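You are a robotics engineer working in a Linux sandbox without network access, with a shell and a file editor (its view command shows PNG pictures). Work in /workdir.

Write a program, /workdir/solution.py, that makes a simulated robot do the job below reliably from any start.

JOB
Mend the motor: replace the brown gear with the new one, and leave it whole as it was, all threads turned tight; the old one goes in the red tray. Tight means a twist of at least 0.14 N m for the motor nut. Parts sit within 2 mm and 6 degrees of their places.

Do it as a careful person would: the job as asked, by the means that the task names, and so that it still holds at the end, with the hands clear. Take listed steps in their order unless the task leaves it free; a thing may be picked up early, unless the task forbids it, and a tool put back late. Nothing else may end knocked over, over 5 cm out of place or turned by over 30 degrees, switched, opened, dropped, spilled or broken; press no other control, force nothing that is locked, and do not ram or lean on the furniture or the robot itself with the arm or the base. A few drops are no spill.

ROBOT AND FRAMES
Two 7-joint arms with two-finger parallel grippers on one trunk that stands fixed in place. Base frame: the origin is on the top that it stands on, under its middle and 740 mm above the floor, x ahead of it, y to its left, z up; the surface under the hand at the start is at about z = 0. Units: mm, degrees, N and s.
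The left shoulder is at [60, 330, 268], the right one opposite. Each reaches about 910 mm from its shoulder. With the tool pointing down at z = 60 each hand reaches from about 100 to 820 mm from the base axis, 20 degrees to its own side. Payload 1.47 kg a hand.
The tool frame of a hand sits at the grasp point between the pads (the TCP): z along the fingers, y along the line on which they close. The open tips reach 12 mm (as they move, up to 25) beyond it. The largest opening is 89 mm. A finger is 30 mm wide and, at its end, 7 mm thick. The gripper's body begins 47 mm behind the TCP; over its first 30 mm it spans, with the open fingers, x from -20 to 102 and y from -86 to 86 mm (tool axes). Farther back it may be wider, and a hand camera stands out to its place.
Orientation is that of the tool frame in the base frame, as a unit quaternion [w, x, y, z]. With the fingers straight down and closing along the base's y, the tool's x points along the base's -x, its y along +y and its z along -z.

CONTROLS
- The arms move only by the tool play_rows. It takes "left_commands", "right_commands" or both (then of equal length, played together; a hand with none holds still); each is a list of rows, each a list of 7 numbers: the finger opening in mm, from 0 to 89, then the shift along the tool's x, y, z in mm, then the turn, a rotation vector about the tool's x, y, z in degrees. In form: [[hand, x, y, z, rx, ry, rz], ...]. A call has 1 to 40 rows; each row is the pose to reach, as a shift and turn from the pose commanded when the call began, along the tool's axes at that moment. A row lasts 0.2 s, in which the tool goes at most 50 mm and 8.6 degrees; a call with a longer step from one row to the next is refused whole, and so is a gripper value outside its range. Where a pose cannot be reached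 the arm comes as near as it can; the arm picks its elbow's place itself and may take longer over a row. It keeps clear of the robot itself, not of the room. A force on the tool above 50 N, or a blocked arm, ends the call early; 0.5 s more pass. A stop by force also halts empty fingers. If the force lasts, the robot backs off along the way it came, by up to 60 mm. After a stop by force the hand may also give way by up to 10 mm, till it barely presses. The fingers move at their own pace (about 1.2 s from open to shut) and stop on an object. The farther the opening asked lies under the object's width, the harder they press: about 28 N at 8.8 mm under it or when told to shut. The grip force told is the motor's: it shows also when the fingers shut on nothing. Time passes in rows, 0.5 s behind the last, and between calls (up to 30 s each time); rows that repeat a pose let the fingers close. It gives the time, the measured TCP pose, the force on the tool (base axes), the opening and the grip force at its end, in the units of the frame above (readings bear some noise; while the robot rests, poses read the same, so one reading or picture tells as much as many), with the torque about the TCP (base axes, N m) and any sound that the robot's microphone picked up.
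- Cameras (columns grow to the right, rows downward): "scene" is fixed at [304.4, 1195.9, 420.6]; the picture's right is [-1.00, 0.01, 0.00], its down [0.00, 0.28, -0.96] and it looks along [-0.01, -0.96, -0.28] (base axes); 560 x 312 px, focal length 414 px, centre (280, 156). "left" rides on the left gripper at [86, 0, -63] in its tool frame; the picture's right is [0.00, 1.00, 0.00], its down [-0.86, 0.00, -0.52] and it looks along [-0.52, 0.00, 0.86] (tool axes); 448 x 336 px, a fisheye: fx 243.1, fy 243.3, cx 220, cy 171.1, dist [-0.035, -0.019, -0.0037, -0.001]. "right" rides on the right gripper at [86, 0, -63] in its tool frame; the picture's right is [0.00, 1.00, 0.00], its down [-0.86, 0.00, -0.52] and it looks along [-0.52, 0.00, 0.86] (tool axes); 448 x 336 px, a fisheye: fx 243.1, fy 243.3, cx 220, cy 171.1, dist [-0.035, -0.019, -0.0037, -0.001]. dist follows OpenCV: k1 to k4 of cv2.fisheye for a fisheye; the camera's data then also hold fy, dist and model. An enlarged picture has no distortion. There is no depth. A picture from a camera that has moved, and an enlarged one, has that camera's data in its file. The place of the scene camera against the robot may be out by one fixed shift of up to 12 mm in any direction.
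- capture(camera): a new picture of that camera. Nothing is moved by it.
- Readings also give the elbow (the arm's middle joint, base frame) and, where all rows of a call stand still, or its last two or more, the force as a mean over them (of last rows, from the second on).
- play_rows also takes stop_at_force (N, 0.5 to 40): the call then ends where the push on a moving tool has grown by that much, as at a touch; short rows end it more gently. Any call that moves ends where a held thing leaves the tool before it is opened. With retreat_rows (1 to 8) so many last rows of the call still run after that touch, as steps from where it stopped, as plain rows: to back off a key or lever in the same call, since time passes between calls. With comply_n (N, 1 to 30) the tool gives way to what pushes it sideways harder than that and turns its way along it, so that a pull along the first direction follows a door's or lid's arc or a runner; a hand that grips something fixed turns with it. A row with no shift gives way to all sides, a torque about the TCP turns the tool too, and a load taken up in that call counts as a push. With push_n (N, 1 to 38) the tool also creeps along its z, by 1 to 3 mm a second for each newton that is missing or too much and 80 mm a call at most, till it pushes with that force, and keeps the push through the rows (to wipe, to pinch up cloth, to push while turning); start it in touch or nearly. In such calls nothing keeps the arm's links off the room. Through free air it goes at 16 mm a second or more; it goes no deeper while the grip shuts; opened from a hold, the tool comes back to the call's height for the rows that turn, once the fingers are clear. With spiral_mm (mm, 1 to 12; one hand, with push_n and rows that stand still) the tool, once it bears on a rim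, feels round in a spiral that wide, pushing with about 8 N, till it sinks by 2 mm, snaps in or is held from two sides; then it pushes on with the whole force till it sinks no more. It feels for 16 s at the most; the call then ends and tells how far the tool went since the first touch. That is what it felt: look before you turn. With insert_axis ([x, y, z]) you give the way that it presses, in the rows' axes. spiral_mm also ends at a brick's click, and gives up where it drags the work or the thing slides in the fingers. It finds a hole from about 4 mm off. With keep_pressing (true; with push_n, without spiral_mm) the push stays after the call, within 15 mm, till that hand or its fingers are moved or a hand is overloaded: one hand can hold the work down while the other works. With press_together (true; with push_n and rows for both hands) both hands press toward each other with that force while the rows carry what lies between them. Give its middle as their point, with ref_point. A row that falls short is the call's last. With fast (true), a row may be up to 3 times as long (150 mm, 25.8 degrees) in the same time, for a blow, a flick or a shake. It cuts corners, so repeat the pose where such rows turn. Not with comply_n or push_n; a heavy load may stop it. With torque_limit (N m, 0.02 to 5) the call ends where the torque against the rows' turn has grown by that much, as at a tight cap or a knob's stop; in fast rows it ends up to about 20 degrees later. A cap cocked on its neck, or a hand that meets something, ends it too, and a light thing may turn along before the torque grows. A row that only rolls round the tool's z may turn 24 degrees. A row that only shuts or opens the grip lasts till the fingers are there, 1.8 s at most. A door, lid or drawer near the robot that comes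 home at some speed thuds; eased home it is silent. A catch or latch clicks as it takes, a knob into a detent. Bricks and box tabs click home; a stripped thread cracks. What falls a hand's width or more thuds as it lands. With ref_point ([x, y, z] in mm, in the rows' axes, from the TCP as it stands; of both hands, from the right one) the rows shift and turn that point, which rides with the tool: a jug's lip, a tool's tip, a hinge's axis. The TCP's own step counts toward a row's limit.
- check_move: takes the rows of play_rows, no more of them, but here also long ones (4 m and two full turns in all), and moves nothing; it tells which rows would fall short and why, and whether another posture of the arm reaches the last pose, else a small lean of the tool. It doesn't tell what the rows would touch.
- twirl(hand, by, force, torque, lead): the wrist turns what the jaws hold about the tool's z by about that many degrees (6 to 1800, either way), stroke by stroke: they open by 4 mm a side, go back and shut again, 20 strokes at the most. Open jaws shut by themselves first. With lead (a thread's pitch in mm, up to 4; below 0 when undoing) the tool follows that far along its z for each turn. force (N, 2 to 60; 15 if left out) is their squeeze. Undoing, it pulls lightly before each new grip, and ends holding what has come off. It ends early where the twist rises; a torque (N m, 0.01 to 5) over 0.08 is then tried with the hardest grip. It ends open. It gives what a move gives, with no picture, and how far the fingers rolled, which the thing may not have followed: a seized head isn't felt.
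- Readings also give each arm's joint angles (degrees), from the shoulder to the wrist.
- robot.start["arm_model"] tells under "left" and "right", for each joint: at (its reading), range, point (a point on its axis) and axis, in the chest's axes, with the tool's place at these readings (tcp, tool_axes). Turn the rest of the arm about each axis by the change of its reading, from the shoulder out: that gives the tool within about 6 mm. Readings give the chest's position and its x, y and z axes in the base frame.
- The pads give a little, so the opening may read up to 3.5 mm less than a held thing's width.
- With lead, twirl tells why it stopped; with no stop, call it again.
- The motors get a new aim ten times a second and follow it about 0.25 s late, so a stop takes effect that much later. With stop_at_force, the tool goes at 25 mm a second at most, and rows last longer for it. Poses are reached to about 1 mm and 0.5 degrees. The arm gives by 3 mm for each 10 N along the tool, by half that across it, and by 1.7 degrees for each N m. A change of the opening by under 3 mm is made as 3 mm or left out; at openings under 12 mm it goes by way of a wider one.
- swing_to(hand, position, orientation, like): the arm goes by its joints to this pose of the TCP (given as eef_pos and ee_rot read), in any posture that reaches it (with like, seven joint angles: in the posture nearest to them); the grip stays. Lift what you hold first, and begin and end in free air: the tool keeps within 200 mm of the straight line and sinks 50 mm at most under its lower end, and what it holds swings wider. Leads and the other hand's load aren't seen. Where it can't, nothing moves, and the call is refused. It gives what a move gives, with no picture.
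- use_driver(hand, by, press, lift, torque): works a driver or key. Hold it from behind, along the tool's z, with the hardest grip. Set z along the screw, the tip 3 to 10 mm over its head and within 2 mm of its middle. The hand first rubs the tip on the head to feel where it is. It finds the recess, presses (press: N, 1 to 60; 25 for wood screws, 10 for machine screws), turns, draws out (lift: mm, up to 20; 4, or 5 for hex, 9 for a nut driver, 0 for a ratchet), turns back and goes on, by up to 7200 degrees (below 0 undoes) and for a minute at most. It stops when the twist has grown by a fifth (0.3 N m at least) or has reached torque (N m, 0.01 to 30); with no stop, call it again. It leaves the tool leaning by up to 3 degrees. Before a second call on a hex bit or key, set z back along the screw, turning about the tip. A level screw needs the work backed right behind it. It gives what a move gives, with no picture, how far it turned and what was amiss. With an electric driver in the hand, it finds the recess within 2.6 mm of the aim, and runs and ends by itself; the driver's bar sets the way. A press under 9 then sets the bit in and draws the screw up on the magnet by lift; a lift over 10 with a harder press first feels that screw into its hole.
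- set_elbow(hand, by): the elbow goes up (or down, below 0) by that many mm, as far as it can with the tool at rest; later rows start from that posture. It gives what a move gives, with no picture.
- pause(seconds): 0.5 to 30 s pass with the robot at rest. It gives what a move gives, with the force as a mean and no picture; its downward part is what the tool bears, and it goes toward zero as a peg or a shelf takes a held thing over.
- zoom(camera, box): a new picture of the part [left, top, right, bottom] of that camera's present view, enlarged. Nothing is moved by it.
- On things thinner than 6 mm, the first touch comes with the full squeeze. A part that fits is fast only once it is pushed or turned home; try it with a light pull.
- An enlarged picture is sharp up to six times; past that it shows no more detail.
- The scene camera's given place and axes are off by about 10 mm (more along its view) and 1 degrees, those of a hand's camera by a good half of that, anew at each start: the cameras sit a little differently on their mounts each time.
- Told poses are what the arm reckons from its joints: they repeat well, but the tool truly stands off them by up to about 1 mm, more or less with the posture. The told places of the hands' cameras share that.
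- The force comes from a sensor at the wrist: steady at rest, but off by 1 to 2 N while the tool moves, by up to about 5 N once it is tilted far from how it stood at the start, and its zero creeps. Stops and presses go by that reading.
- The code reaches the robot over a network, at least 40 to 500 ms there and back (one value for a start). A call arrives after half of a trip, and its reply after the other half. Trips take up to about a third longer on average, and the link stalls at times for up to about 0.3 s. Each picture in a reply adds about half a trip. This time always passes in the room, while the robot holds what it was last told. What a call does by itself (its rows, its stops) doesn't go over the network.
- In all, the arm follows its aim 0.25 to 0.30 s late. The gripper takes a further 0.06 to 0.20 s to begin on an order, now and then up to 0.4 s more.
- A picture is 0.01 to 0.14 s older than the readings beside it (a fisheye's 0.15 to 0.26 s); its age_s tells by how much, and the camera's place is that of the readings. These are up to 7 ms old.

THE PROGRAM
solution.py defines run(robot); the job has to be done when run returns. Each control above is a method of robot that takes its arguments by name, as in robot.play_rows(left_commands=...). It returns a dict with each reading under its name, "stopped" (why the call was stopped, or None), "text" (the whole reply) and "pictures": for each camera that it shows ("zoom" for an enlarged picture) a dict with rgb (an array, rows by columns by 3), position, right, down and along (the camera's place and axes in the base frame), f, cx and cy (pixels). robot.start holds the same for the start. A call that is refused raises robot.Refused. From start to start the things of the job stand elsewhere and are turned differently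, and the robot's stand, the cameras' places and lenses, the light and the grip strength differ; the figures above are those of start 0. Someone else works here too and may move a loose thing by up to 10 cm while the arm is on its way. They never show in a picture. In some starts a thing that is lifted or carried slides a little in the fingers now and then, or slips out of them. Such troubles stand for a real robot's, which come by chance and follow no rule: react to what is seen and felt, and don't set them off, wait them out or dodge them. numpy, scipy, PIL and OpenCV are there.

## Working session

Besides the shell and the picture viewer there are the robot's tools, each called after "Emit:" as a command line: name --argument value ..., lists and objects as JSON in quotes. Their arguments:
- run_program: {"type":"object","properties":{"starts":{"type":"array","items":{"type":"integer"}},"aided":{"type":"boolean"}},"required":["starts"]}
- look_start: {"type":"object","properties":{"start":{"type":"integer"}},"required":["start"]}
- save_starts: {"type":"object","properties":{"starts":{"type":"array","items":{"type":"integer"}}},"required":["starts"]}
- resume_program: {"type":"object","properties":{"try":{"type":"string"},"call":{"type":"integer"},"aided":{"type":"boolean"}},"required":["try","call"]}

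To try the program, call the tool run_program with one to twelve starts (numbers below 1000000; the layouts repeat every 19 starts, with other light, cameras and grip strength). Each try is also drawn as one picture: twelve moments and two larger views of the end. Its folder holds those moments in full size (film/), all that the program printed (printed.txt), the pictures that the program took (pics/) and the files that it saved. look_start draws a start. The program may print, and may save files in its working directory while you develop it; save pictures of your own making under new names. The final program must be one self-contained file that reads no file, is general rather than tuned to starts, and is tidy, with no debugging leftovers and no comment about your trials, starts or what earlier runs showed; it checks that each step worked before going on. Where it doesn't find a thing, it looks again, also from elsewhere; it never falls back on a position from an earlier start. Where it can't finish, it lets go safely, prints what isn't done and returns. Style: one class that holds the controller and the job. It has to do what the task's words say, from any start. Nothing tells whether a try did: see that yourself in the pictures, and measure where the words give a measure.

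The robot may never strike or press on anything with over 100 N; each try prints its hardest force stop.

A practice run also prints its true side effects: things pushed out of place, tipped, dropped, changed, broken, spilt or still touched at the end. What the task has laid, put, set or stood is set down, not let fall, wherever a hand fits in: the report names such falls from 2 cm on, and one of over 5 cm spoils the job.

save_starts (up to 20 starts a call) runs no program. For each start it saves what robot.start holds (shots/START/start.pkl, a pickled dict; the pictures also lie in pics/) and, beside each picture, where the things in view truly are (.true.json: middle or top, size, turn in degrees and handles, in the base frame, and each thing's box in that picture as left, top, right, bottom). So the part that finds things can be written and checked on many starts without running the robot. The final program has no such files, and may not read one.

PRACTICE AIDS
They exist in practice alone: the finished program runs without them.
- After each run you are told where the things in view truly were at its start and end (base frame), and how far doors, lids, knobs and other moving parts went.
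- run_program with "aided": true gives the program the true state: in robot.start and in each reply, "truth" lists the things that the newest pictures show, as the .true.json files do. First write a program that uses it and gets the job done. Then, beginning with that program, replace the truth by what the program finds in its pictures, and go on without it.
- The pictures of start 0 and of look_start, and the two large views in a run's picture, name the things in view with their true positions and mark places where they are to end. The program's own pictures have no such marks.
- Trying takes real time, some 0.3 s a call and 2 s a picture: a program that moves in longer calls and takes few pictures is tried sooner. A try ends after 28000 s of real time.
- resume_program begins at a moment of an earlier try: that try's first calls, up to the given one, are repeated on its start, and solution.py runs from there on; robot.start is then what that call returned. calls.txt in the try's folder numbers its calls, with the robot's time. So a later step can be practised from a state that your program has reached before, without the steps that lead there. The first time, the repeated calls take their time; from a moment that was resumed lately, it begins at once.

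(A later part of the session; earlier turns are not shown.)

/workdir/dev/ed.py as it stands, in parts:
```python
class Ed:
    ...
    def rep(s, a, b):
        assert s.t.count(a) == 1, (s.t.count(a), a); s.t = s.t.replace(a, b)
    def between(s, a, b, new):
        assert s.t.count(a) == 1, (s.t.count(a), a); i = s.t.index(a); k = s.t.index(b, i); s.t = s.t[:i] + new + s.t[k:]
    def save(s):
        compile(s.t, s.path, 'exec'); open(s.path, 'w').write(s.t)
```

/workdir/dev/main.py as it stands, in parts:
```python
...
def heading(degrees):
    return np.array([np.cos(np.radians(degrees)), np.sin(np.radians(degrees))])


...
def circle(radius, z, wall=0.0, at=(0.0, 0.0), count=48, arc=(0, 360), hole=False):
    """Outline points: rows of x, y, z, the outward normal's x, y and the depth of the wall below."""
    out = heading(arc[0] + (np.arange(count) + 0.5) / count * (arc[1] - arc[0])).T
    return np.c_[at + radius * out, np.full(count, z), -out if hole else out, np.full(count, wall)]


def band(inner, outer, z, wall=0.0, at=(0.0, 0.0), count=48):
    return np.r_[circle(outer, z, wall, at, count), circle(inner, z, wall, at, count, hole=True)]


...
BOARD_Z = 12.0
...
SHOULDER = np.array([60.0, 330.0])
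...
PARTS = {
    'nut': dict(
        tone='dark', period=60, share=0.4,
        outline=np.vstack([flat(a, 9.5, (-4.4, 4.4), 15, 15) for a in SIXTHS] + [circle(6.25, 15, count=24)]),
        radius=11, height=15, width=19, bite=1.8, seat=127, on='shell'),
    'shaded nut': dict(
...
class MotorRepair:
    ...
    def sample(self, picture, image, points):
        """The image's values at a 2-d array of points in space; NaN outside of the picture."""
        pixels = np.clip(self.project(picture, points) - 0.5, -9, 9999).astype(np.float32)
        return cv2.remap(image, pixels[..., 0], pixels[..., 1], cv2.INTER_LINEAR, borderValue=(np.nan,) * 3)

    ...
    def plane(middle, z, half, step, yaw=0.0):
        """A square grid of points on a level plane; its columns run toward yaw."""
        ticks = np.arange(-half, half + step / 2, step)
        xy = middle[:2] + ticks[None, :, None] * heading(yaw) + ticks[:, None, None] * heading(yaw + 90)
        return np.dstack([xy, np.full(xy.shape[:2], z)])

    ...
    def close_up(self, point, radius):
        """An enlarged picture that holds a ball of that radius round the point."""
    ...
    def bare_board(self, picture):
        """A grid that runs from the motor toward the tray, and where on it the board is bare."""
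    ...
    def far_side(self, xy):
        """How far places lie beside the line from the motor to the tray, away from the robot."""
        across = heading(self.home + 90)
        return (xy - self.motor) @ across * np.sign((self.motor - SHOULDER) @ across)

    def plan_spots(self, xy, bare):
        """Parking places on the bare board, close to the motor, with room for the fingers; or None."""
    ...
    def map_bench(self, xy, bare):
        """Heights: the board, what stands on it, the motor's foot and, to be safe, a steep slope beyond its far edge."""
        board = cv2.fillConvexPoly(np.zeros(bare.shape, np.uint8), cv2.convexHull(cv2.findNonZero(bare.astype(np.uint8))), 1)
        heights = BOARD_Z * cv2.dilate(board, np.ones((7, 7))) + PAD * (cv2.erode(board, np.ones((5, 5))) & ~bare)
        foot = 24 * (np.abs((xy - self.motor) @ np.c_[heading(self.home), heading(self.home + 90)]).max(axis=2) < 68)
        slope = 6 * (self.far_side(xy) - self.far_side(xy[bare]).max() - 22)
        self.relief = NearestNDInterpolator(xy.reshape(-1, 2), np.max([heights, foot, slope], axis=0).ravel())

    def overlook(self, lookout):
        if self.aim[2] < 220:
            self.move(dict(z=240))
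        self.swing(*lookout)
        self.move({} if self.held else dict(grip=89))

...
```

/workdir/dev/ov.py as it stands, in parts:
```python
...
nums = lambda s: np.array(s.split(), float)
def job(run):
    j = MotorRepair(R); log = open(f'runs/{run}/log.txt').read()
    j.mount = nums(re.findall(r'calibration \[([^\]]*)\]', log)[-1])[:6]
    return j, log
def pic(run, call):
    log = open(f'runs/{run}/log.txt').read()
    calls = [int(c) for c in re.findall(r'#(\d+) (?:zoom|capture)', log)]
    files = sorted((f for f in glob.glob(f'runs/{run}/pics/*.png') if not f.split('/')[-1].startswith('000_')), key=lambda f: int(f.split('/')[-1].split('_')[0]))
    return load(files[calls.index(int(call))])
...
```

```bash
cd /workdir && sed -n 860,1400p dev/main.py
```

```text
        self.release()
        self.lying[name][2] = place[2]

    def lower_into(self, place):
        """Lower the held part over its axle or pin, feeling for the bore and the mesh."""
        part, hang, yaw = PARTS[self.held], self.hang, self.yaw
        low = place[2] - hang[2]
        floor = max(low, place[2] + part['bite'] + self.reach_of_tips(part['width']) - 1)
        twists = iter((1, -1, 2, -2, 3) * 2)
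        for _ in range(8):
            if self.aim[2] > floor + 1.5:
                self.move(dict(z=low - 1.2, step=5), stop_at_force=10)
            self.note('lowered', self.tcp[2] + hang[2] - place[2])
            if self.tcp[2] < floor + 1.5:
                return
            if abs(self.tcp[2] + hang[2] - part.get('mesh', 0)) < 2.5:
                self.move(dict(z=self.aim[2] + 2), dict(yaw=yaw + next(twists) * (3.5 if part is GEAR else 1.5)))
            else:
                self.move({}, {}, push_n=8, spiral_mm=3)
        raise RuntimeError(f'the {self.held} did not go down')

    def press_home(self, name, place):
        """Press on a part with the fingertips astride its axle, and feel whether it is down in its seat."""
        part = PARTS[name]
        opening = 15 if part['width'] < 30 else 22
        top = place[2] + part['height'] + self.reach_of_tips(opening)
        self.move(dict(xy=place, grip=opening), {}, dict(z=min(self.aim[2], top + 24), step=15))
        self.move(dict(z=top - 14, step=4), stop_at_force=8)
        proud = self.tcp[2] - top
        self.note('proud', name, proud)
        self.move(dict(z=AXLE_TOP + 40, step=20))
        self.lying[name][:3] = place + [0, 0, max(proud, 0)]
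        if abs(proud) > 1.5:
            raise RuntimeError(f'the {name} did not sit in its place')

    def attempt(self, step, *names):
        """Run a step; after a setback, put away what is in the hand and begin the step anew. Tells whether it worked."""
        for tries in range(10):
            try:
                self.put_away()
                if names and not tries:
                    self.overviews[1:] = [self.overview()]
                step(*names)
                return True
            except (RuntimeError, self.robot.Refused) as setback:
                print('Setback:', setback)
                self.note('SETBACK', str(setback))
        return False

    def put_away(self):
        """Take what the hand holds to the tray or to its parking place."""
        if self.held:
            self.lift()
            place = np.r_[self.find_tray(), BOARD_Z + 4] if self.held == 'brown gear' else self.spots[self.held]
            self.set_down(place, self.grip_yaw(self.held))

    def grip_yaw(self, name):
        """The tool's yaw for a part that is turned as in the motor: flat on its facets, or between the gears."""
        if PARTS[name] is GEAR:
            return self.handy(self.built_yaw['gear set'], 180, self.motor)
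        return self.home + PARTS[name].get('facet', 0)

    def plan_grip(self, name, pose):
        """The place and yaw of the hand for a loose part: flat on its facets, and clear of what is round it."""
        part, yaw = PARTS[name], self.grip_yaw(name)
        if name == 'nut':
            yaw = nearest(pose[3] - 90, 60, yaw)
        elif part['period']:
            yaw += nearest(pose[3] - self.built_yaw[name], part['period'], 0)
        step = 60 if name == 'nut' else int(2 * part.get('facet', 15))
        parked = np.linalg.norm(pose[:2] - self.spots.get(name, self.tray)[:2]) < 8 and not self.blocked
        return self.roomiest(name, [(pose[:3] + [0, 0, part['bite']], yaw)], step, part['width'] + 12, (0,) if parked else (0, 8, -8))

    def pick_up(self, name):
        """Take a part that is out of its seat."""
        pose = self.find_loose(name)
        self.grasp(name, pose, *self.plan_grip(name, pose))
        self.lift()

    def regrip(self, xy, yaw):
        """The legs that let go of the nut, turn back and grip it anew."""
        return [dict(grip=PARTS['nut']['width'] + 9), dict(xy=xy), dict(yaw=yaw), dict(grip=0)]

    def unscrew(self):
        """Undo the held nut by half turns, with a light pull after each, until it lifts off."""
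        start = self.handy(self.yaw, 60, self.motor, -100)
        xy, z, legs = self.motor, self.aim[2], self.regrip(self.motor, start) if abs(self.yaw - start) > 1 else []
        for _ in range(24):
            z += PITCH / 2
            self.move(*legs, dict(z=z, yaw=start + 180), dict(z=z + 2.5), {})
            if self.force[2] > -3 and self.move(dict(z=z + 14, step=4), stop_at_force=7):
                self.twist = nearest(self.twist, 60, 90)
                return
            xy = xy + 0.05 * self.force[:2]
            legs = [dict(z=z)] + self.regrip(xy, start)
        self.release()
        raise RuntimeError('the nut did not come off')

    def screw_down(self, start):
        """Run the held nut down its thread by half turns, until it meets the washer."""
        xy, z, legs = self.aim[:2], self.aim[2] - 1, []
        for stroke in range(20):
            z -= PITCH / 2
            near_seat = z + self.hang[2] < PARTS['nut']['seat'] + 1
            if legs:
                self.move(*legs)
            if not self.move(dict(z=z, yaw=start - 180, turn=9 if near_seat else 23.5), torque_limit=0.12):
                self.note('nut seated', stroke, self.yaw, self.tcp[2] + self.hang[2])
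                if self.tighten(xy, start):
                    return True
                start = nearest(self.yaw, 60, start)
            xy = xy + 0.05 * self.force[:2]
            legs = self.regrip(xy, start)
        return False

    def tighten(self, xy, start):
        """Turn on in small steps. Tells whether the twist has reached TIGHT and stays there."""
        yaw = nearest(self.yaw, 60, start - 50)
        self.move(*self.regrip(xy, yaw), {})
        width, twists = self.now['left_gripper_width'], []
        for turned in np.arange(2.5, 60, 2.5):
            self.move(dict(yaw=yaw - turned))
            twists.append(self.now['left_moment'][2])
            if len(twists) > 2 and (np.mean(twists[-3:]) > TIGHT or self.now['left_gripper_width'] > width + 1):
                break
        self.note('twists', twists, self.now['left_gripper_width'] - width)
        return np.mean(twists[-3:]) > 0.8 * TIGHT

    # ------------------------------------------------------------------ the job

    def worn_pin(self, gears):
        """The place of the pin that the brown gear came on."""
        return gears[:2] + PIN_CIRCLE * heading(gears[3])

    def find_brown_gear(self):
        gears = self.find_in_motor('gear set', self.home)
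        picture = self.close_up(gears[:3] + [0, 0, 12], 52)
        brown = [self.brownness(picture, np.r_[gears[:2] + PIN_CIRCLE * heading(gears[3] + a), gears[2]]) for a in THIRDS]
        if max(brown) - np.median(brown) < 0.08:
            raise RuntimeError('no brown gear was found')
        self.built_yaw['gear set'] = gears[3] + THIRDS[int(np.argmax(brown))]
        self.good_gears = [np.r_[gears[:2] + PIN_CIRCLE * heading(self.built_yaw['gear set'] + a), gears[2]] for a in THIRDS[1:]]

    def take_off(self, name):
        """Take a part from the motor to its parking place, or to the tray, and see that it lies there."""
        part, yaw = PARTS[name], self.grip_yaw(name)
        if name not in self.lying:
            if part is GEAR or name == 'retainer':
                gears = self.find_in_motor('gear set', yaw)
                pose = np.r_[self.worn_pin(gears) if part is GEAR else gears[:2], part['seat'], gears[3:]]
                self.built_yaw[name] = pose[3]
            elif name == 'nut':
                pose = self.find_in_motor(name, yaw)
                yaw = self.handy(pose[3] - 90, 60, self.motor, -100)
            else:
                pose = self.find_in_motor(name, yaw)
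            self.grasp(name, pose, pose, yaw)
            self.put_away()
        for _ in range(2):
            pose = self.find_loose(name)
            goal = self.tray if part is GEAR else self.spots[name]
            if np.linalg.norm(pose[:2] - goal[:2]) < 25 and pose[2] < BOARD_Z + 12:
                return
            self.pick_up(name)
            self.put_away()
        raise RuntimeError(f'the {name} did not stay where it was put')

    def put_on(self, name):
        """Fetch a part, fit it to the motor and feel that it is home."""
        part = PARTS[name]
        yaw = self.handy(self.home, 1, self.motor, 75) if name == 'nut' else self.grip_yaw(name)
        self.pick_up(name)
        under = self.find_in_motor(part['on'], yaw)
        self.check_hand()
        if name in ('retainer', 'shell'):
            self.move(dict(yaw=nearest((under[3] if name == 'retainer' else self.built_yaw[name]) - self.twist, part['period'], yaw)))
        place = np.r_[self.worn_pin(under) if part is GEAR else under[:2], part['seat']]
        self.move(dict(xy=place[:2] - self.hang[:2], step=20), {})
        done = True
        if name in ('bearing', 'nut'):
            self.move(dict(z=AXLE_TOP - 8 - self.hang[2], step=3), stop_at_force=4)
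            self.note('touch', name, self.tcp[2] + self.hang[2])
        if name == 'nut':
            done = self.screw_down(yaw)
        elif name == 'bearing':
            for deeper in (2, 6):
                self.wring(place[2] - self.hang[2] - deeper)
            self.move(dict(z=self.tcp[2]))
        else:
            self.lower_into(place)
        self.release()
        self.press_home(name, place)
        if not done:
            raise RuntimeError('the nut did not turn tight')
        del self.lying[name]

    def withdraw(self):
        """Set down what may still be held, if need be right where it is, and take the hand up."""
        with contextlib.suppress(RuntimeError, self.robot.Refused):
            self.put_away()
        with contextlib.suppress(RuntimeError, self.robot.Refused):
            if self.held:
                self.move(dict(z=BOARD_Z - self.hang[2], step=5), stop_at_force=4)
                self.release()
        self.move(dict(z=max(self.aim[2], 300), step=30))

    def mend(self):
        covers = ('nut', 'washer', 'shell', 'bearing', 'retainer')
        steps = [(self.clear_right_hand,), (self.find_motor,), (self.survey,), (self.find_new_gear,),
                 *((self.take_off, name) for name in covers),
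                 (self.find_brown_gear,), (self.take_off, 'brown gear'), (self.put_on, 'new gear'),
                 *((self.put_on, name) for name in covers[::-1])]
        while steps and self.attempt(*steps[0]):
            steps.pop(0)
        self.withdraw()
        left = [' '.join([step.__name__.replace('_', ' '), *names]) for step, *names in steps]
        print('Not done: ' + ', '.join(left) if left else 'The motor is mended.')

    def note(self, *what):
        pass


def run(robot):
    MotorRepair(robot).mend()
```

```bash
cd /workdir && cat dev/hook.py dev/fuzz.py dev/ed.py dev/sum.sh dev/lg.sh dev/sb.sh
```

```text
# ---- development hook
import traceback
np.set_printoptions(precision=2, suppress=True, linewidth=220)
class _Tap:
    def __init__(s, robot):
        s._r = robot; s.setbacks = 0; s.start = robot.start; s.Refused = robot.Refused; s.log = open('log.txt', 'w'); s.n = 0; s.t = 0; s.truth = {}
    def w(s, line):
        s.log.write(line + '\n'); s.log.flush()
    def __getattr__(s, name):
        f = getattr(s._r, name)
        def call(**kw):
            r = f(**kw); s.n += 1; s.t = r.get('t', s.t)
            opts = {k: v for k, v in kw.items() if 'commands' not in k and k not in ('hand', 'camera', 'box', 'like', 'orientation')}
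            if name in ('capture', 'zoom'):
                t = r.get('truth'); t = (t if isinstance(t, list) else t.get('things', [])) if t else []
                news = []
                for o in t:
                    if 'centre' in o and 'plug' not in o['name'] and 'lead' not in o['name']:
                        v = (o['centre'], o.get('yaw'), o.get('tilt'))
                        if v not in s.truth.setdefault(o['name'], [])[-(3 if o['name'] == 'gear' else 1):]: s.truth[o['name']].append(v); news.append(f"{o['name']} {v[0]} y{v[1]} t{v[2]}")
                s.w(f"#{s.n} {name} " + '; '.join(news))
            else:
                extra = [l for l in r['text'].split('\n') if not l.startswith(('right_', 'chest', 'left_', 't:', 'truth', 'left joints allow', 'right joints allow'))]
                q = Rotation.from_quat(np.roll(r['left_ee_rot'], -1)).as_matrix()
                s.w(f"#{s.n} t={s.t} {name[:4]} {opts or ''} p={r['left_eef_pos']} y={np.degrees(np.arctan2(-q[1,0], -q[0,0])):.1f} F={r['left_wrist_force']} Mz={r['left_moment'][2]} w={r["left_gripper_width"]}{" R" + str(r["right_eef_pos"]) + str(r["right_gripper_width"]) + str(r["right_wrist_force"]) if "right_commands" in kw or kw.get("hand") == "right" else ""} j={np.round(r['left_joint angles']).astype(int).tolist()} " + ' | '.join(extra)[:260])
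            return r
        return call
def _note(self, *what):
    if what[0] == 'SETBACK':
        self.robot.setbacks += 1
        if self.robot.setbacks > 11: raise KeyError('too many setbacks')
    self.robot.w('    ' + ' '.join(str(np.round(w, 2)) if not isinstance(w, (str, dict)) and w is not None else str(w) for w in what))
MotorRepair.note = _note
def run(robot):
    tap = _Tap(robot)
    if 'left' not in robot.start.get('pictures', {}):   # resumed
        tap.start = dict(tap.pause(seconds=0.5), pictures=tap.capture(camera='left')['pictures'])
    job = MotorRepair(tap)
    try:
        job.mend()
    except Exception as e:
        tap.w(traceback.format_exc()); print('FAILED', repr(e), tap.n)


# ---- development only: let go of parts on the way, to practise the recovery
_SEED, _P, _NAMES = 1, 0.45, ('nut', 'washer', 'bearing', 'brown gear', 'new gear', 'retainer', 'shell')
_plain = _Tap.__getattr__
def _fuzzy(s, name):
    f = _plain(s, name)
    if name != 'play_rows': return f
    def call(**kw):
        job = s.__dict__.get('job'); rows = kw.get('left_commands')
        if job and job.held and rows and len(kw) == 1 and rows[0][0] == 0 and np.hypot(*rows[-1][1:3]) > 80 and len(rows) < 33:
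            key = (job.held, job.near_motor(job.aim, 45))
            if key not in s.tried and job.held in _NAMES:
                s.tried.add(key)
                if s.rng.random() < (1 if job.held == 'retainer' else _P):
                    k = int(s.rng.integers(1 if key[1] else 2, max(len(rows) - 4, 3)))
                    rows = [list(r) for r in rows] + [list(rows[-1]) for _ in range(7)]
                    for r in rows[k:k + 3]: r[0] = PARTS[job.held]['width'] + 5
                    s.w(f'    DROP {key} row {k}/{len(rows) - 7}'); print('(drop)', end=' '); kw = dict(left_commands=rows)
        return f(**kw)
    return call
_Tap.__getattr__ = _fuzzy
def _note(self, *what):
    if what[0] == 'SETBACK':
        self.robot.setbacks += 1
        if self.robot.setbacks > 22: raise KeyError('too many setbacks')
    self.robot.w('    ' + ' '.join(str(np.round(w, 2)) if not isinstance(w, (str, dict)) and w is not None else str(w) for w in what))
MotorRepair.note = _note
def run(robot):
    tap = _Tap(robot); job = tap.job = MotorRepair(tap); tap.tried = set()
    tap.rng = np.random.default_rng(_SEED + int(abs(sum(robot.start['left_eef_pos']) * 10)) + int(robot.start['pictures']['left']['rgb'].sum() % 1000))
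    plain = job.attempt
    def attempt(step, *names):
        before = tap.setbacks; job.limit = before + 6
        return plain(step, *names)
    job.attempt = attempt
    note = job.note
    def noting(*what):
        note(*what)
        if what[0] == 'SETBACK' and (tap.setbacks > job.limit or 'not found' in what[1]): raise KeyError('gave up')
    job.note = noting
    try:
        job.mend()
    except Exception as e:
        tap.w(traceback.format_exc()[-900:]); print('FAILED', repr(e), tap.n)
class Ed:
    def __init__(s, path='dev/main.py'): s.path = path; s.t = open(path).read()
    def rep(s, a, b):
        assert s.t.count(a) == 1, (s.t.count(a), a); s.t = s.t.replace(a, b)
    def between(s, a, b, new):
        assert s.t.count(a) == 1, (s.t.count(a), a); i = s.t.index(a); k = s.t.index(b, i); s.t = s.t[:i] + new + s.t[k:]
    def save(s):
        compile(s.t, s.path, 'exec'); open(s.path, 'w').write(s.t)
#!/bin/bash
# sum.sh run: drops, where the part was next seen, setbacks
awk '/DROP/{d=$0; sub(/.*DROP \(./,"",d); n=d; sub(/., .*/,"",n); sub(/new |brown /,"",n); w=1; print "  DROP", d; next} /SETBACK/{print "   ", last, $0} /^#/{last=$1} w&&/zoom/{k=split($0,a,"; "); for(i=1;i<=k;i++) if(index(a[i],n)&&!index(a[i],"board")&&(n!="gear"||!index(a[i],"retainer"))){print "    seen", last, a[i]; w=0}}' runs/$1/log.txt | sed 's/np\.//; s/#[0-9]* zoom //; s/  */ /g; s/SETBACK //' | grep -v slipped
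#!/bin/bash
# compact log: lg.sh run from to [width]
awk -v a=$2 -v b=$3 '/^#/{n=substr($1,2)+0} n>=a && n<=b' runs/$1/log.txt | sed -e 's/ j=\[[^]]*\]//' -e 's/stopped in row/STOP/' -e 's/ (left hand): the force on the tool changed.*//' -e "s/{'stop_at_force': \([0-9]*\)}/sf\1/" -e 's/  */ /g' | cut -c1-${4:-150}
#!/bin/bash
# sb.sh run nth before after [width]: log around the nth setback
n=$(grep -n SETBACK runs/$1/log.txt | sed -n "$2p" | cut -d: -f1)
sed -n "$((n-$3)),$((n+$4))p" runs/$1/log.txt | sed -e 's/ j=\[[^]]*\]//' -e 's/stopped in row/STOP/' -e 's/ (left hand): the force on the tool changed.*//' -e "s/{'stop_at_force': \([0-9]*\)}/sf\1/" -e 's/  */ /g' | cut -c1-${5:-170}
```

```bash
cd /workdir && cat dev/t6.py && ls runs | tail -20 && rm -f /tmp/m.png && python3 dev/t6.py /tmp/m.png 029_start4 029_start6 029_start1 029_start3
```

```text
import sys; sys.path.insert(0, 'dev')
from ov import *
tiles = []
for run in sys.argv[2:]:
    j, log = job(run)
    call, motor, tray, home = re.findall(r'#(\d+) capture[^\n]*\n    survey \[([^\]]*)\] \[([^\]]*)\] (\S+)', log)[0]
    j.motor, j.tray, j.home = nums(motor), nums(tray), float(home)
    p = pic(run, call); xy, bare = j.bare_board(p); spots = j.plan_spots(xy, bare)
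    im = np.nan_to_num(j.sample(p, p['rgb'].astype(np.float32), np.dstack([xy, np.full(bare.shape, 12.)]))).astype(np.uint8)
    im[bare, 1] = np.minimum(im[bare, 1].astype(int) + 50, 255)
    im = cv2.resize(im, None, fx=2, fy=2)
    for n, s in (spots or {}).items():
        i = np.unravel_index(np.linalg.norm(xy - s[:2], axis=2).argmin(), bare.shape)
        cv2.circle(im, (2 * int(i[1]), 2 * int(i[0])), int(PARTS[n]['radius']), (255, 255, 0), 1); cv2.putText(im, n[0], (2 * int(i[1]) - 4, 2 * int(i[0]) + 4), 0, .5, (255, 0, 0))
    tiles.append(im[110:450])
tiles += [tiles[0] * 0] * (len(tiles) % 2)
Image.fromarray(np.vstack([np.hstack(tiles[i:i + 2]) for i in range(0, len(tiles), 2)])).save(sys.argv[1])
026_start8
026_start9
027_start1
027_start11
027_start12
027_start6
028_start0
028_start1
028_start2
028_start3
028_start4
028_start5
028_start6
028_start7
029_start1
029_start3
029_start4
029_start6
029_start8
029_start9
```

View /tmp/m.png

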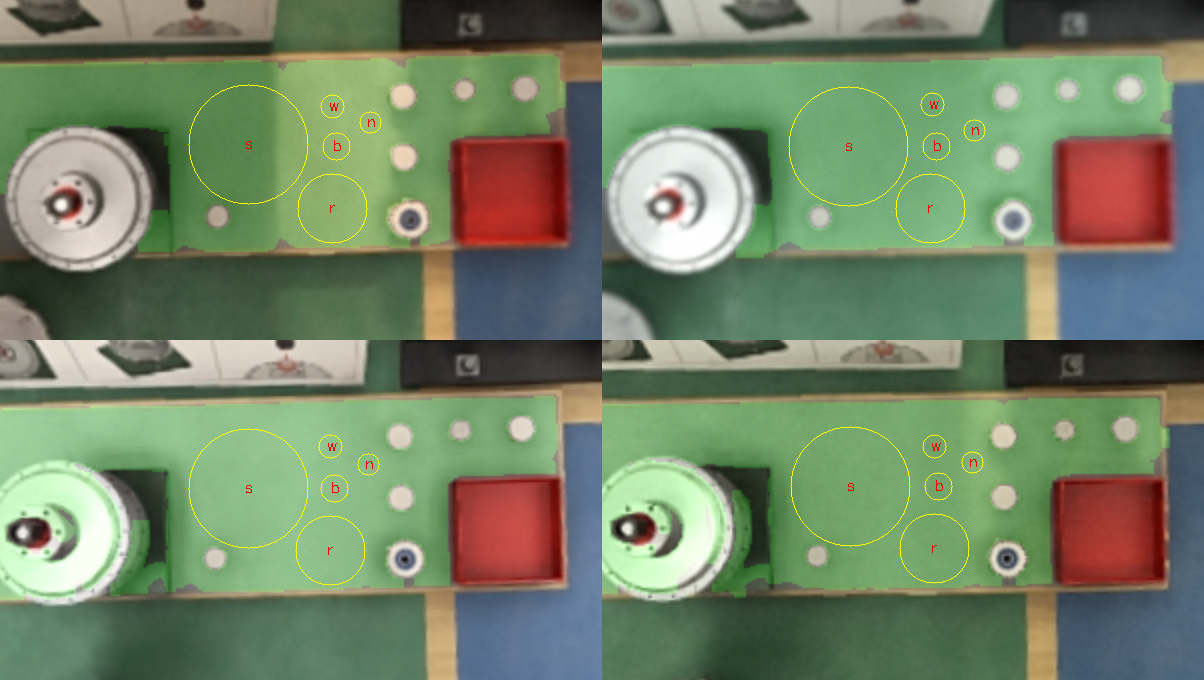

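```bash
cd /workdir && cat dev/ov.py | head -50 && cat > dev/t7.py <<'E'
import sys; sys.path.insert(0, 'dev')
from ov import *
tiles = []
for run in sys.argv[2:]:
    j, log = job(run)
    call, motor, tray, home = re.findall(r'#(\d+) capture[^\n]*\n    survey \[([^\]]*)\] \[([^\]]*)\] (\S+)', log)[0]
    j.motor, j.tray, j.home = nums(motor), nums(tray), float(home)
    p = pic(run, call)
    grid = j.plane((j.motor + j.tray[:2]) / 2, 0, 400, 2.0, j.home + 180)
    im = np.nan_to_num(j.sample(p, p['rgb'].astype(np.float32), grid)).astype(np.uint8)
    d = np.linalg.norm(grid[..., :2] - SHOULDER, axis=2)
    im[np.abs(d - 280) < 1.2] = (255, 255, 0)
    tiles.append(im)
Image.fromarray(np.vstack([np.hstack(tiles[i:i + 3]) for i in range(0, len(tiles), 3)])).save(sys.argv[1])
E
rm -f /tmp/m.png; python3 dev/t7.py /tmp/m.png 029_start4 029_start6 029_start1 029_start3 029_start8 029_start9
```

```text
"""overlay: python3 dev/ov.py out run:call:name:loose[:x,y,z,yaw] ...   (guess and mount are read from the log)"""
import sys, re, glob, pickle; sys.path.insert(0, 'dev')
from main import *
from vis import load
from PIL import Image
np.set_printoptions(precision=2, suppress=True, linewidth=200)
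class R: start = pickle.load(open('shots/0/start.pkl', 'rb'))
nums = lambda s: np.array(s.split(), float)
def job(run):
    j = MotorRepair(R); log = open(f'runs/{run}/log.txt').read()
    j.mount = nums(re.findall(r'calibration \[([^\]]*)\]', log)[-1])[:6]
    return j, log
def pic(run, call):
    log = open(f'runs/{run}/log.txt').read()
    calls = [int(c) for c in re.findall(r'#(\d+) (?:zoom|capture)', log)]
    files = sorted((f for f in glob.glob(f'runs/{run}/pics/*.png') if not f.split('/')[-1].startswith('000_')), key=lambda f: int(f.split('/')[-1].split('_')[0]))
    return load(files[calls.index(int(call))])
def fits(run):
    j, log = job(run)
    for call, rest in re.findall(r'#(\d+) zoom[^\n]*\n((?:    [^\n]*\n)*)', log):
        for name, loose, share, pose, d in re.findall(r'fit ([a-z ]+) loose=(\d) share=(\S+) \[([^\]]*)\] \[([^\]]*)\]', rest):
            yield int(call), name, int(loose), float(share), nums(pose), nums(pose) - nums(d)
def draw(j, p, name, pose, scale=1.5, tone=False):
    im = p['rgb'] if not tone else np.dstack([np.clip(128 + 400 * j.tone(p, PARTS[name]['tone']), 0, 255).astype(np.uint8)] * 3)
    im = cv2.resize(np.ascontiguousarray(im), None, fx=scale, fy=scale, interpolation=cv2.INTER_CUBIC)
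    if pose is not None:
        pts, _ = j.silhouette(PARTS[name], pose, p['position'])
        for q in j.project(p, pts): cv2.circle(im, tuple((q * scale).astype(int).tolist()), 1, (0, 255, 0), -1)
    return im
if __name__ == '__main__':
    tiles = []
    for arg in sys.argv[2:]:
        run, call, *opt = arg.split(':'); j, log = job(run); j.note = print
        p = pic(run, call)
        _, name, loose, share, pose, guess = [f for f in fits(run) if f[0] == int(call)][0]
        PARTS[name]['share'] = 0
        got = j.fit(p, name, guess, 6 if np.linalg.norm((pose - guess)[:2]) < 6 else 14, bool(loose))[0]
        tiles.append(draw(j, p, name, got, 1.5 if len(sys.argv) < 7 else 1, 't' in opt))
    n = 2 if len(tiles) < 5 else 3; tiles += [tiles[0] * 0] * (-len(tiles) % n)
    Image.fromarray(np.vstack([np.hstack(tiles[i:i + n]) for i in range(0, len(tiles), n)])).save(sys.argv[1])
```

View /tmp/m.png

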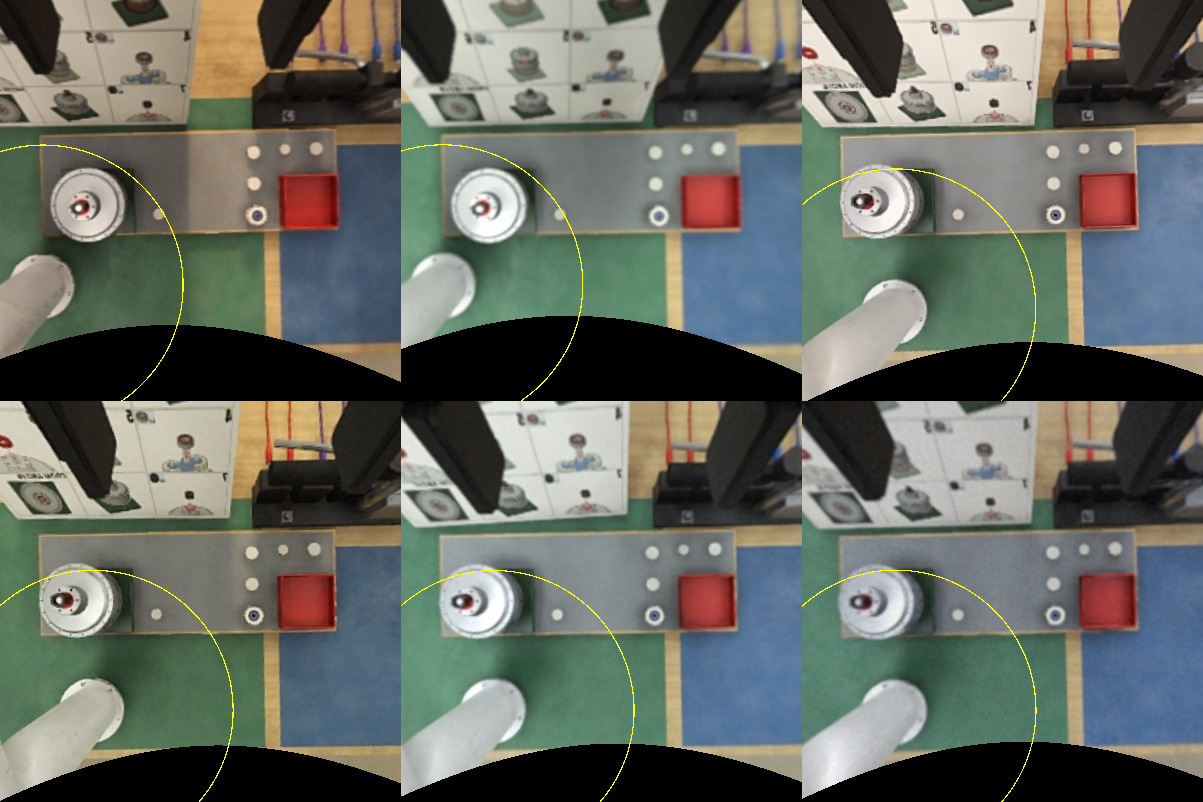

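```bash
cd /workdir && cp dev/main.py dev/main_v5.py && cat > /tmp/e1.py <<'E'
import sys; sys.path.insert(0, 'dev')
from ed import Ed
e = Ed()
e.between("    def bare_board(self, picture):", "    def far_side(self, xy):", '''    def bare_bench(self, picture):
        """A grid that runs from the motor toward the tray, where on it the board is bare, and where all is plain."""
        grid = self.plane(self.middle, BOARD_Z, 300, 2.0, self.home + 180)
        colour = np.log(np.nan_to_num(self.sample(picture, cv2.GaussianBlur(picture['rgb'].astype(np.float32), (0, 0), 0.8), grid)) + 10)
        light = colour.mean(axis=2)
        tint = colour - light[..., None]
        middle = len(grid) // 2
        grey = np.median(tint[middle - 10:middle + 30, middle - 35:middle + 35], axis=(0, 1))
        usual = cv2.medianBlur((light * 45).astype(np.uint8), 31) / 45
        even = (light - usual < 0.17) & (light - usual > -0.45) & (light > 3.4)
        bare = even & (np.abs(tint - grey).max(axis=2) < 0.1)
        bare[:middle - 68] = bare[middle + 69:] = False
        labels = cv2.connectedComponents(cv2.morphologyEx(bare.astype(np.uint8), cv2.MORPH_OPEN, np.ones((5, 5))), connectivity=4)[1]
        board = np.bincount(labels[middle - 10:middle + 30, middle - 35:middle + 35].ravel(), minlength=2)[1:].argmax() + 1
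        plain = even & (cv2.morphologyEx(cv2.blur(tint, (3, 3)), cv2.MORPH_GRADIENT, np.ones((5, 5))).max(axis=2) < 0.15)
        return grid[..., :2], labels == board, plain

''')
e.between("    def plan_spots(self, xy, bare):", "    def map_bench(self, xy, bare):", '''    def plan_spots(self, xy, bare, plain):
        """Parking places close to the motor, with room for the fingers; or None.

        The bulky shell goes beside the board if it can. The rest keep off the way from the motor to the tray.
        """
        along, aside = (xy - self.motor) @ heading(self.home + 180), self.far_side(xy)
        free = (np.hypot(along, aside) > 90) & (along > 0)
        cost = along + np.abs(aside - 60) + 5 * np.maximum(290 - np.linalg.norm(xy - SHOULDER, axis=2), 0) * ~bare
        beside = plain & (aside < aside[bare].min() - 20)
        spots = {}
        for name, ground, z in [('shell', beside, 0), *((name, bare, BOARD_Z) for name in ('shell', 'retainer', 'bearing', 'washer', 'nut'))]:
            radius = PARTS[name]['radius']
            room = 2 * cv2.distanceTransform(np.pad(ground & free, 1).astype(np.uint8), cv2.DIST_L2, 5)[1:-1, 1:-1]
            fits = room > radius + 2
            if name not in spots and fits.any():
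                spots[name] = np.r_[xy[fits][(cost + 20 * np.maximum(min(radius + 22, 52) - room, 0))[fits].argmin()], z]
                free &= np.linalg.norm(xy - spots[name][:2], axis=2) > radius
        return spots if len(spots) == 5 else None

''')
e.rep('''        middle = self.spots['shell'] + [0, 0, 10]
        self.overlook((*(middle[:2] - 30 * heading(self.home + 180)), 330, self.home, 25))
        picture, grid = self.close_up(middle, 240), self.plane(middle, middle[2], 280, 1.0)
''', '''        self.overlook((*(self.middle - 50 * heading(self.home + 180)), 330, self.home, 25))
        picture, grid = self.close_up(np.r_[self.middle, 20], 240), self.plane(self.middle, 20, 280, 1.0)
''')
e.rep('''                xy, bare = self.bare_board(picture)
                self.spots = self.plan_spots(xy, bare)
''', '''                self.middle = (self.motor + self.tray[:2]) / 2
                xy, bare, plain = self.bare_bench(picture)
                self.spots = self.plan_spots(xy, bare, plain)
''')
e.rep("for near in (self.spots['nut'], None))", "for near in (self.middle, None))")
e.rep("grid = self.plane(self.spots['washer'], BOARD_Z, 90, 3)", "grid = self.plane(self.middle, BOARD_Z, 120, 3)")
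e.rep("        self.relief = NearestNDInterpolator([[0, 0]]", "        self.middle = None          # halfway between these two\n        self.relief = NearestNDInterpolator([[0, 0]]")
e.rep("tone='blue', period=120, share=0.25,", "tone='blue', period=120, share=0.33,")
e.rep("tone='red', period=0, share=0.45, outline=band(8.6", "tone='red', period=0, share=0.6, outline=band(8.6")
e.rep("for a in range(0, 360, 45) for back in (120, 170)]", "for a in range(0, 360, 45) for back in (120, 170, 230, 290)]")
e.save()
E
python3 /tmp/e1.py && cat > dev/t6.py <<'E'
import sys; sys.path.insert(0, 'dev')
from ov import *
tiles = []
for run in sys.argv[2:]:
    j, log = job(run)
    call, motor, tray, home = re.findall(r'#(\d+) capture[^\n]*\n    survey \[([^\]]*)\] \[([^\]]*)\] (\S+)', log)[0]
    j.motor, j.tray, j.home = nums(motor), nums(tray), float(home); j.middle = (j.motor + j.tray[:2]) / 2
    p = pic(run, call); xy, bare, plain = j.bare_bench(p); spots = j.plan_spots(xy, bare, plain)
    im = np.nan_to_num(j.sample(p, p['rgb'].astype(np.float32), np.dstack([xy, np.full(bare.shape, 12.)]))).astype(np.uint8)
    im[bare, 1] = np.minimum(im[bare, 1].astype(int) + 50, 255)
    im[~plain & ~bare, 0] = 255
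    for n, s in (spots or {}).items():
        i = np.unravel_index(np.linalg.norm(xy - s[:2], axis=2).argmin(), bare.shape)
        cv2.circle(im, (int(i[1]), int(i[0])), int(PARTS[n]['radius'] / 2), (255, 255, 0), 1); cv2.putText(im, n[0], (int(i[1]) - 3, int(i[0]) + 3), 0, .35, (255, 0, 0))
    print(run, spots and {n[0]: (int((s[:2] - j.motor) @ heading(j.home + 180)), int(j.far_side(s[:2]))) for n, s in spots.items()}, spots and (int(np.linalg.norm(spots['shell'][:2] - SHOULDER)), spots['shell'][2]))
    tiles.append(im[60:])
tiles += [tiles[0] * 0] * (-len(tiles) % 4)
Image.fromarray(np.vstack([np.hstack(tiles[i:i + 4]) for i in range(0, len(tiles), 4)])).save(sys.argv[1])
E
rm -f /tmp/m.png; python3 dev/t6.py /tmp/m.png $(ls runs | grep -E '^02[789]' | head -16)
```

```text
027_start1 {'s': (257, -153), 'r': (129, 60), 'b': (199, 60), 'w': (73, 96), 'n': (153, -3)} (278, np.float64(0.0))
027_start11 {'s': (255, -150), 'r': (129, 59), 'b': (199, 59), 'w': (73, 95), 'n': (153, -4)} (278, np.float64(0.0))
027_start12 {'s': (225, -167), 'r': (129, 60), 'b': (199, 60), 'w': (73, 96), 'n': (153, -3)} (289, np.float64(0.0))
027_start6 {'s': (172, -149), 'r': (128, 60), 'b': (198, 60), 'w': (72, 96), 'n': (158, -1)} (290, np.float64(0.0))
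028_start0 {'s': (225, -164), 'r': (129, 59), 'b': (199, 59), 'w': (73, 95), 'n': (153, -4)} (290, np.float64(0.0))
028_start1 {'s': (257, -152), 'r': (127, 61), 'b': (197, 59), 'w': (69, 97), 'n': (151, -2)} (278, np.float64(0.0))
028_start2 {'s': (258, -150), 'r': (128, 61), 'b': (198, 59), 'w': (72, 95), 'n': (152, -2)} (280, np.float64(0.0))
028_start3 {'s': (255, -147), 'r': (129, 60), 'b': (73, 98), 'w': (199, 60), 'n': (153, -3)} (278, np.float64(0.0))
028_start4 {'s': (173, -146), 'r': (129, 59), 'b': (73, 97), 'w': (199, 59), 'n': (155, -4)} (290, np.float64(0.0))
028_start5 {'s': (199, -146), 'r': (129, 59), 'b': (199, 59), 'w': (71, 97), 'n': (153, -4)} (290, np.float64(0.0))
028_start6 {'s': (173, -149), 'r': (129, 60), 'b': (199, 60), 'w': (73, 96), 'n': (157, -3)} (290, np.float64(0.0))
028_start7 {'s': (174, -144), 'r': (128, 61), 'b': (198, 59), 'w': (72, 97), 'n': (152, -2)} (290, np.float64(0.0))
029_start1 {'s': (257, -151), 'r': (129, 60), 'b': (199, 60), 'w': (71, 96), 'n': (153, -3)} (279, np.float64(0.0))
029_start3 {'s': (255, -149), 'r': (127, 62), 'b': (197, 60), 'w': (71, 98), 'n': (151, -1)} (279, np.float64(0.0))
029_start4 {'s': (172, -143), 'r': (128, 62), 'b': (198, 60), 'w': (72, 98), 'n': (154, -1)} (289, np.float64(0.0))
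029_start6 {'s': (172, -148), 'r': (128, 59), 'b': (198, 59), 'w': (74, 97), 'n': (158, -2)} (290, np.float64(0.0))
```

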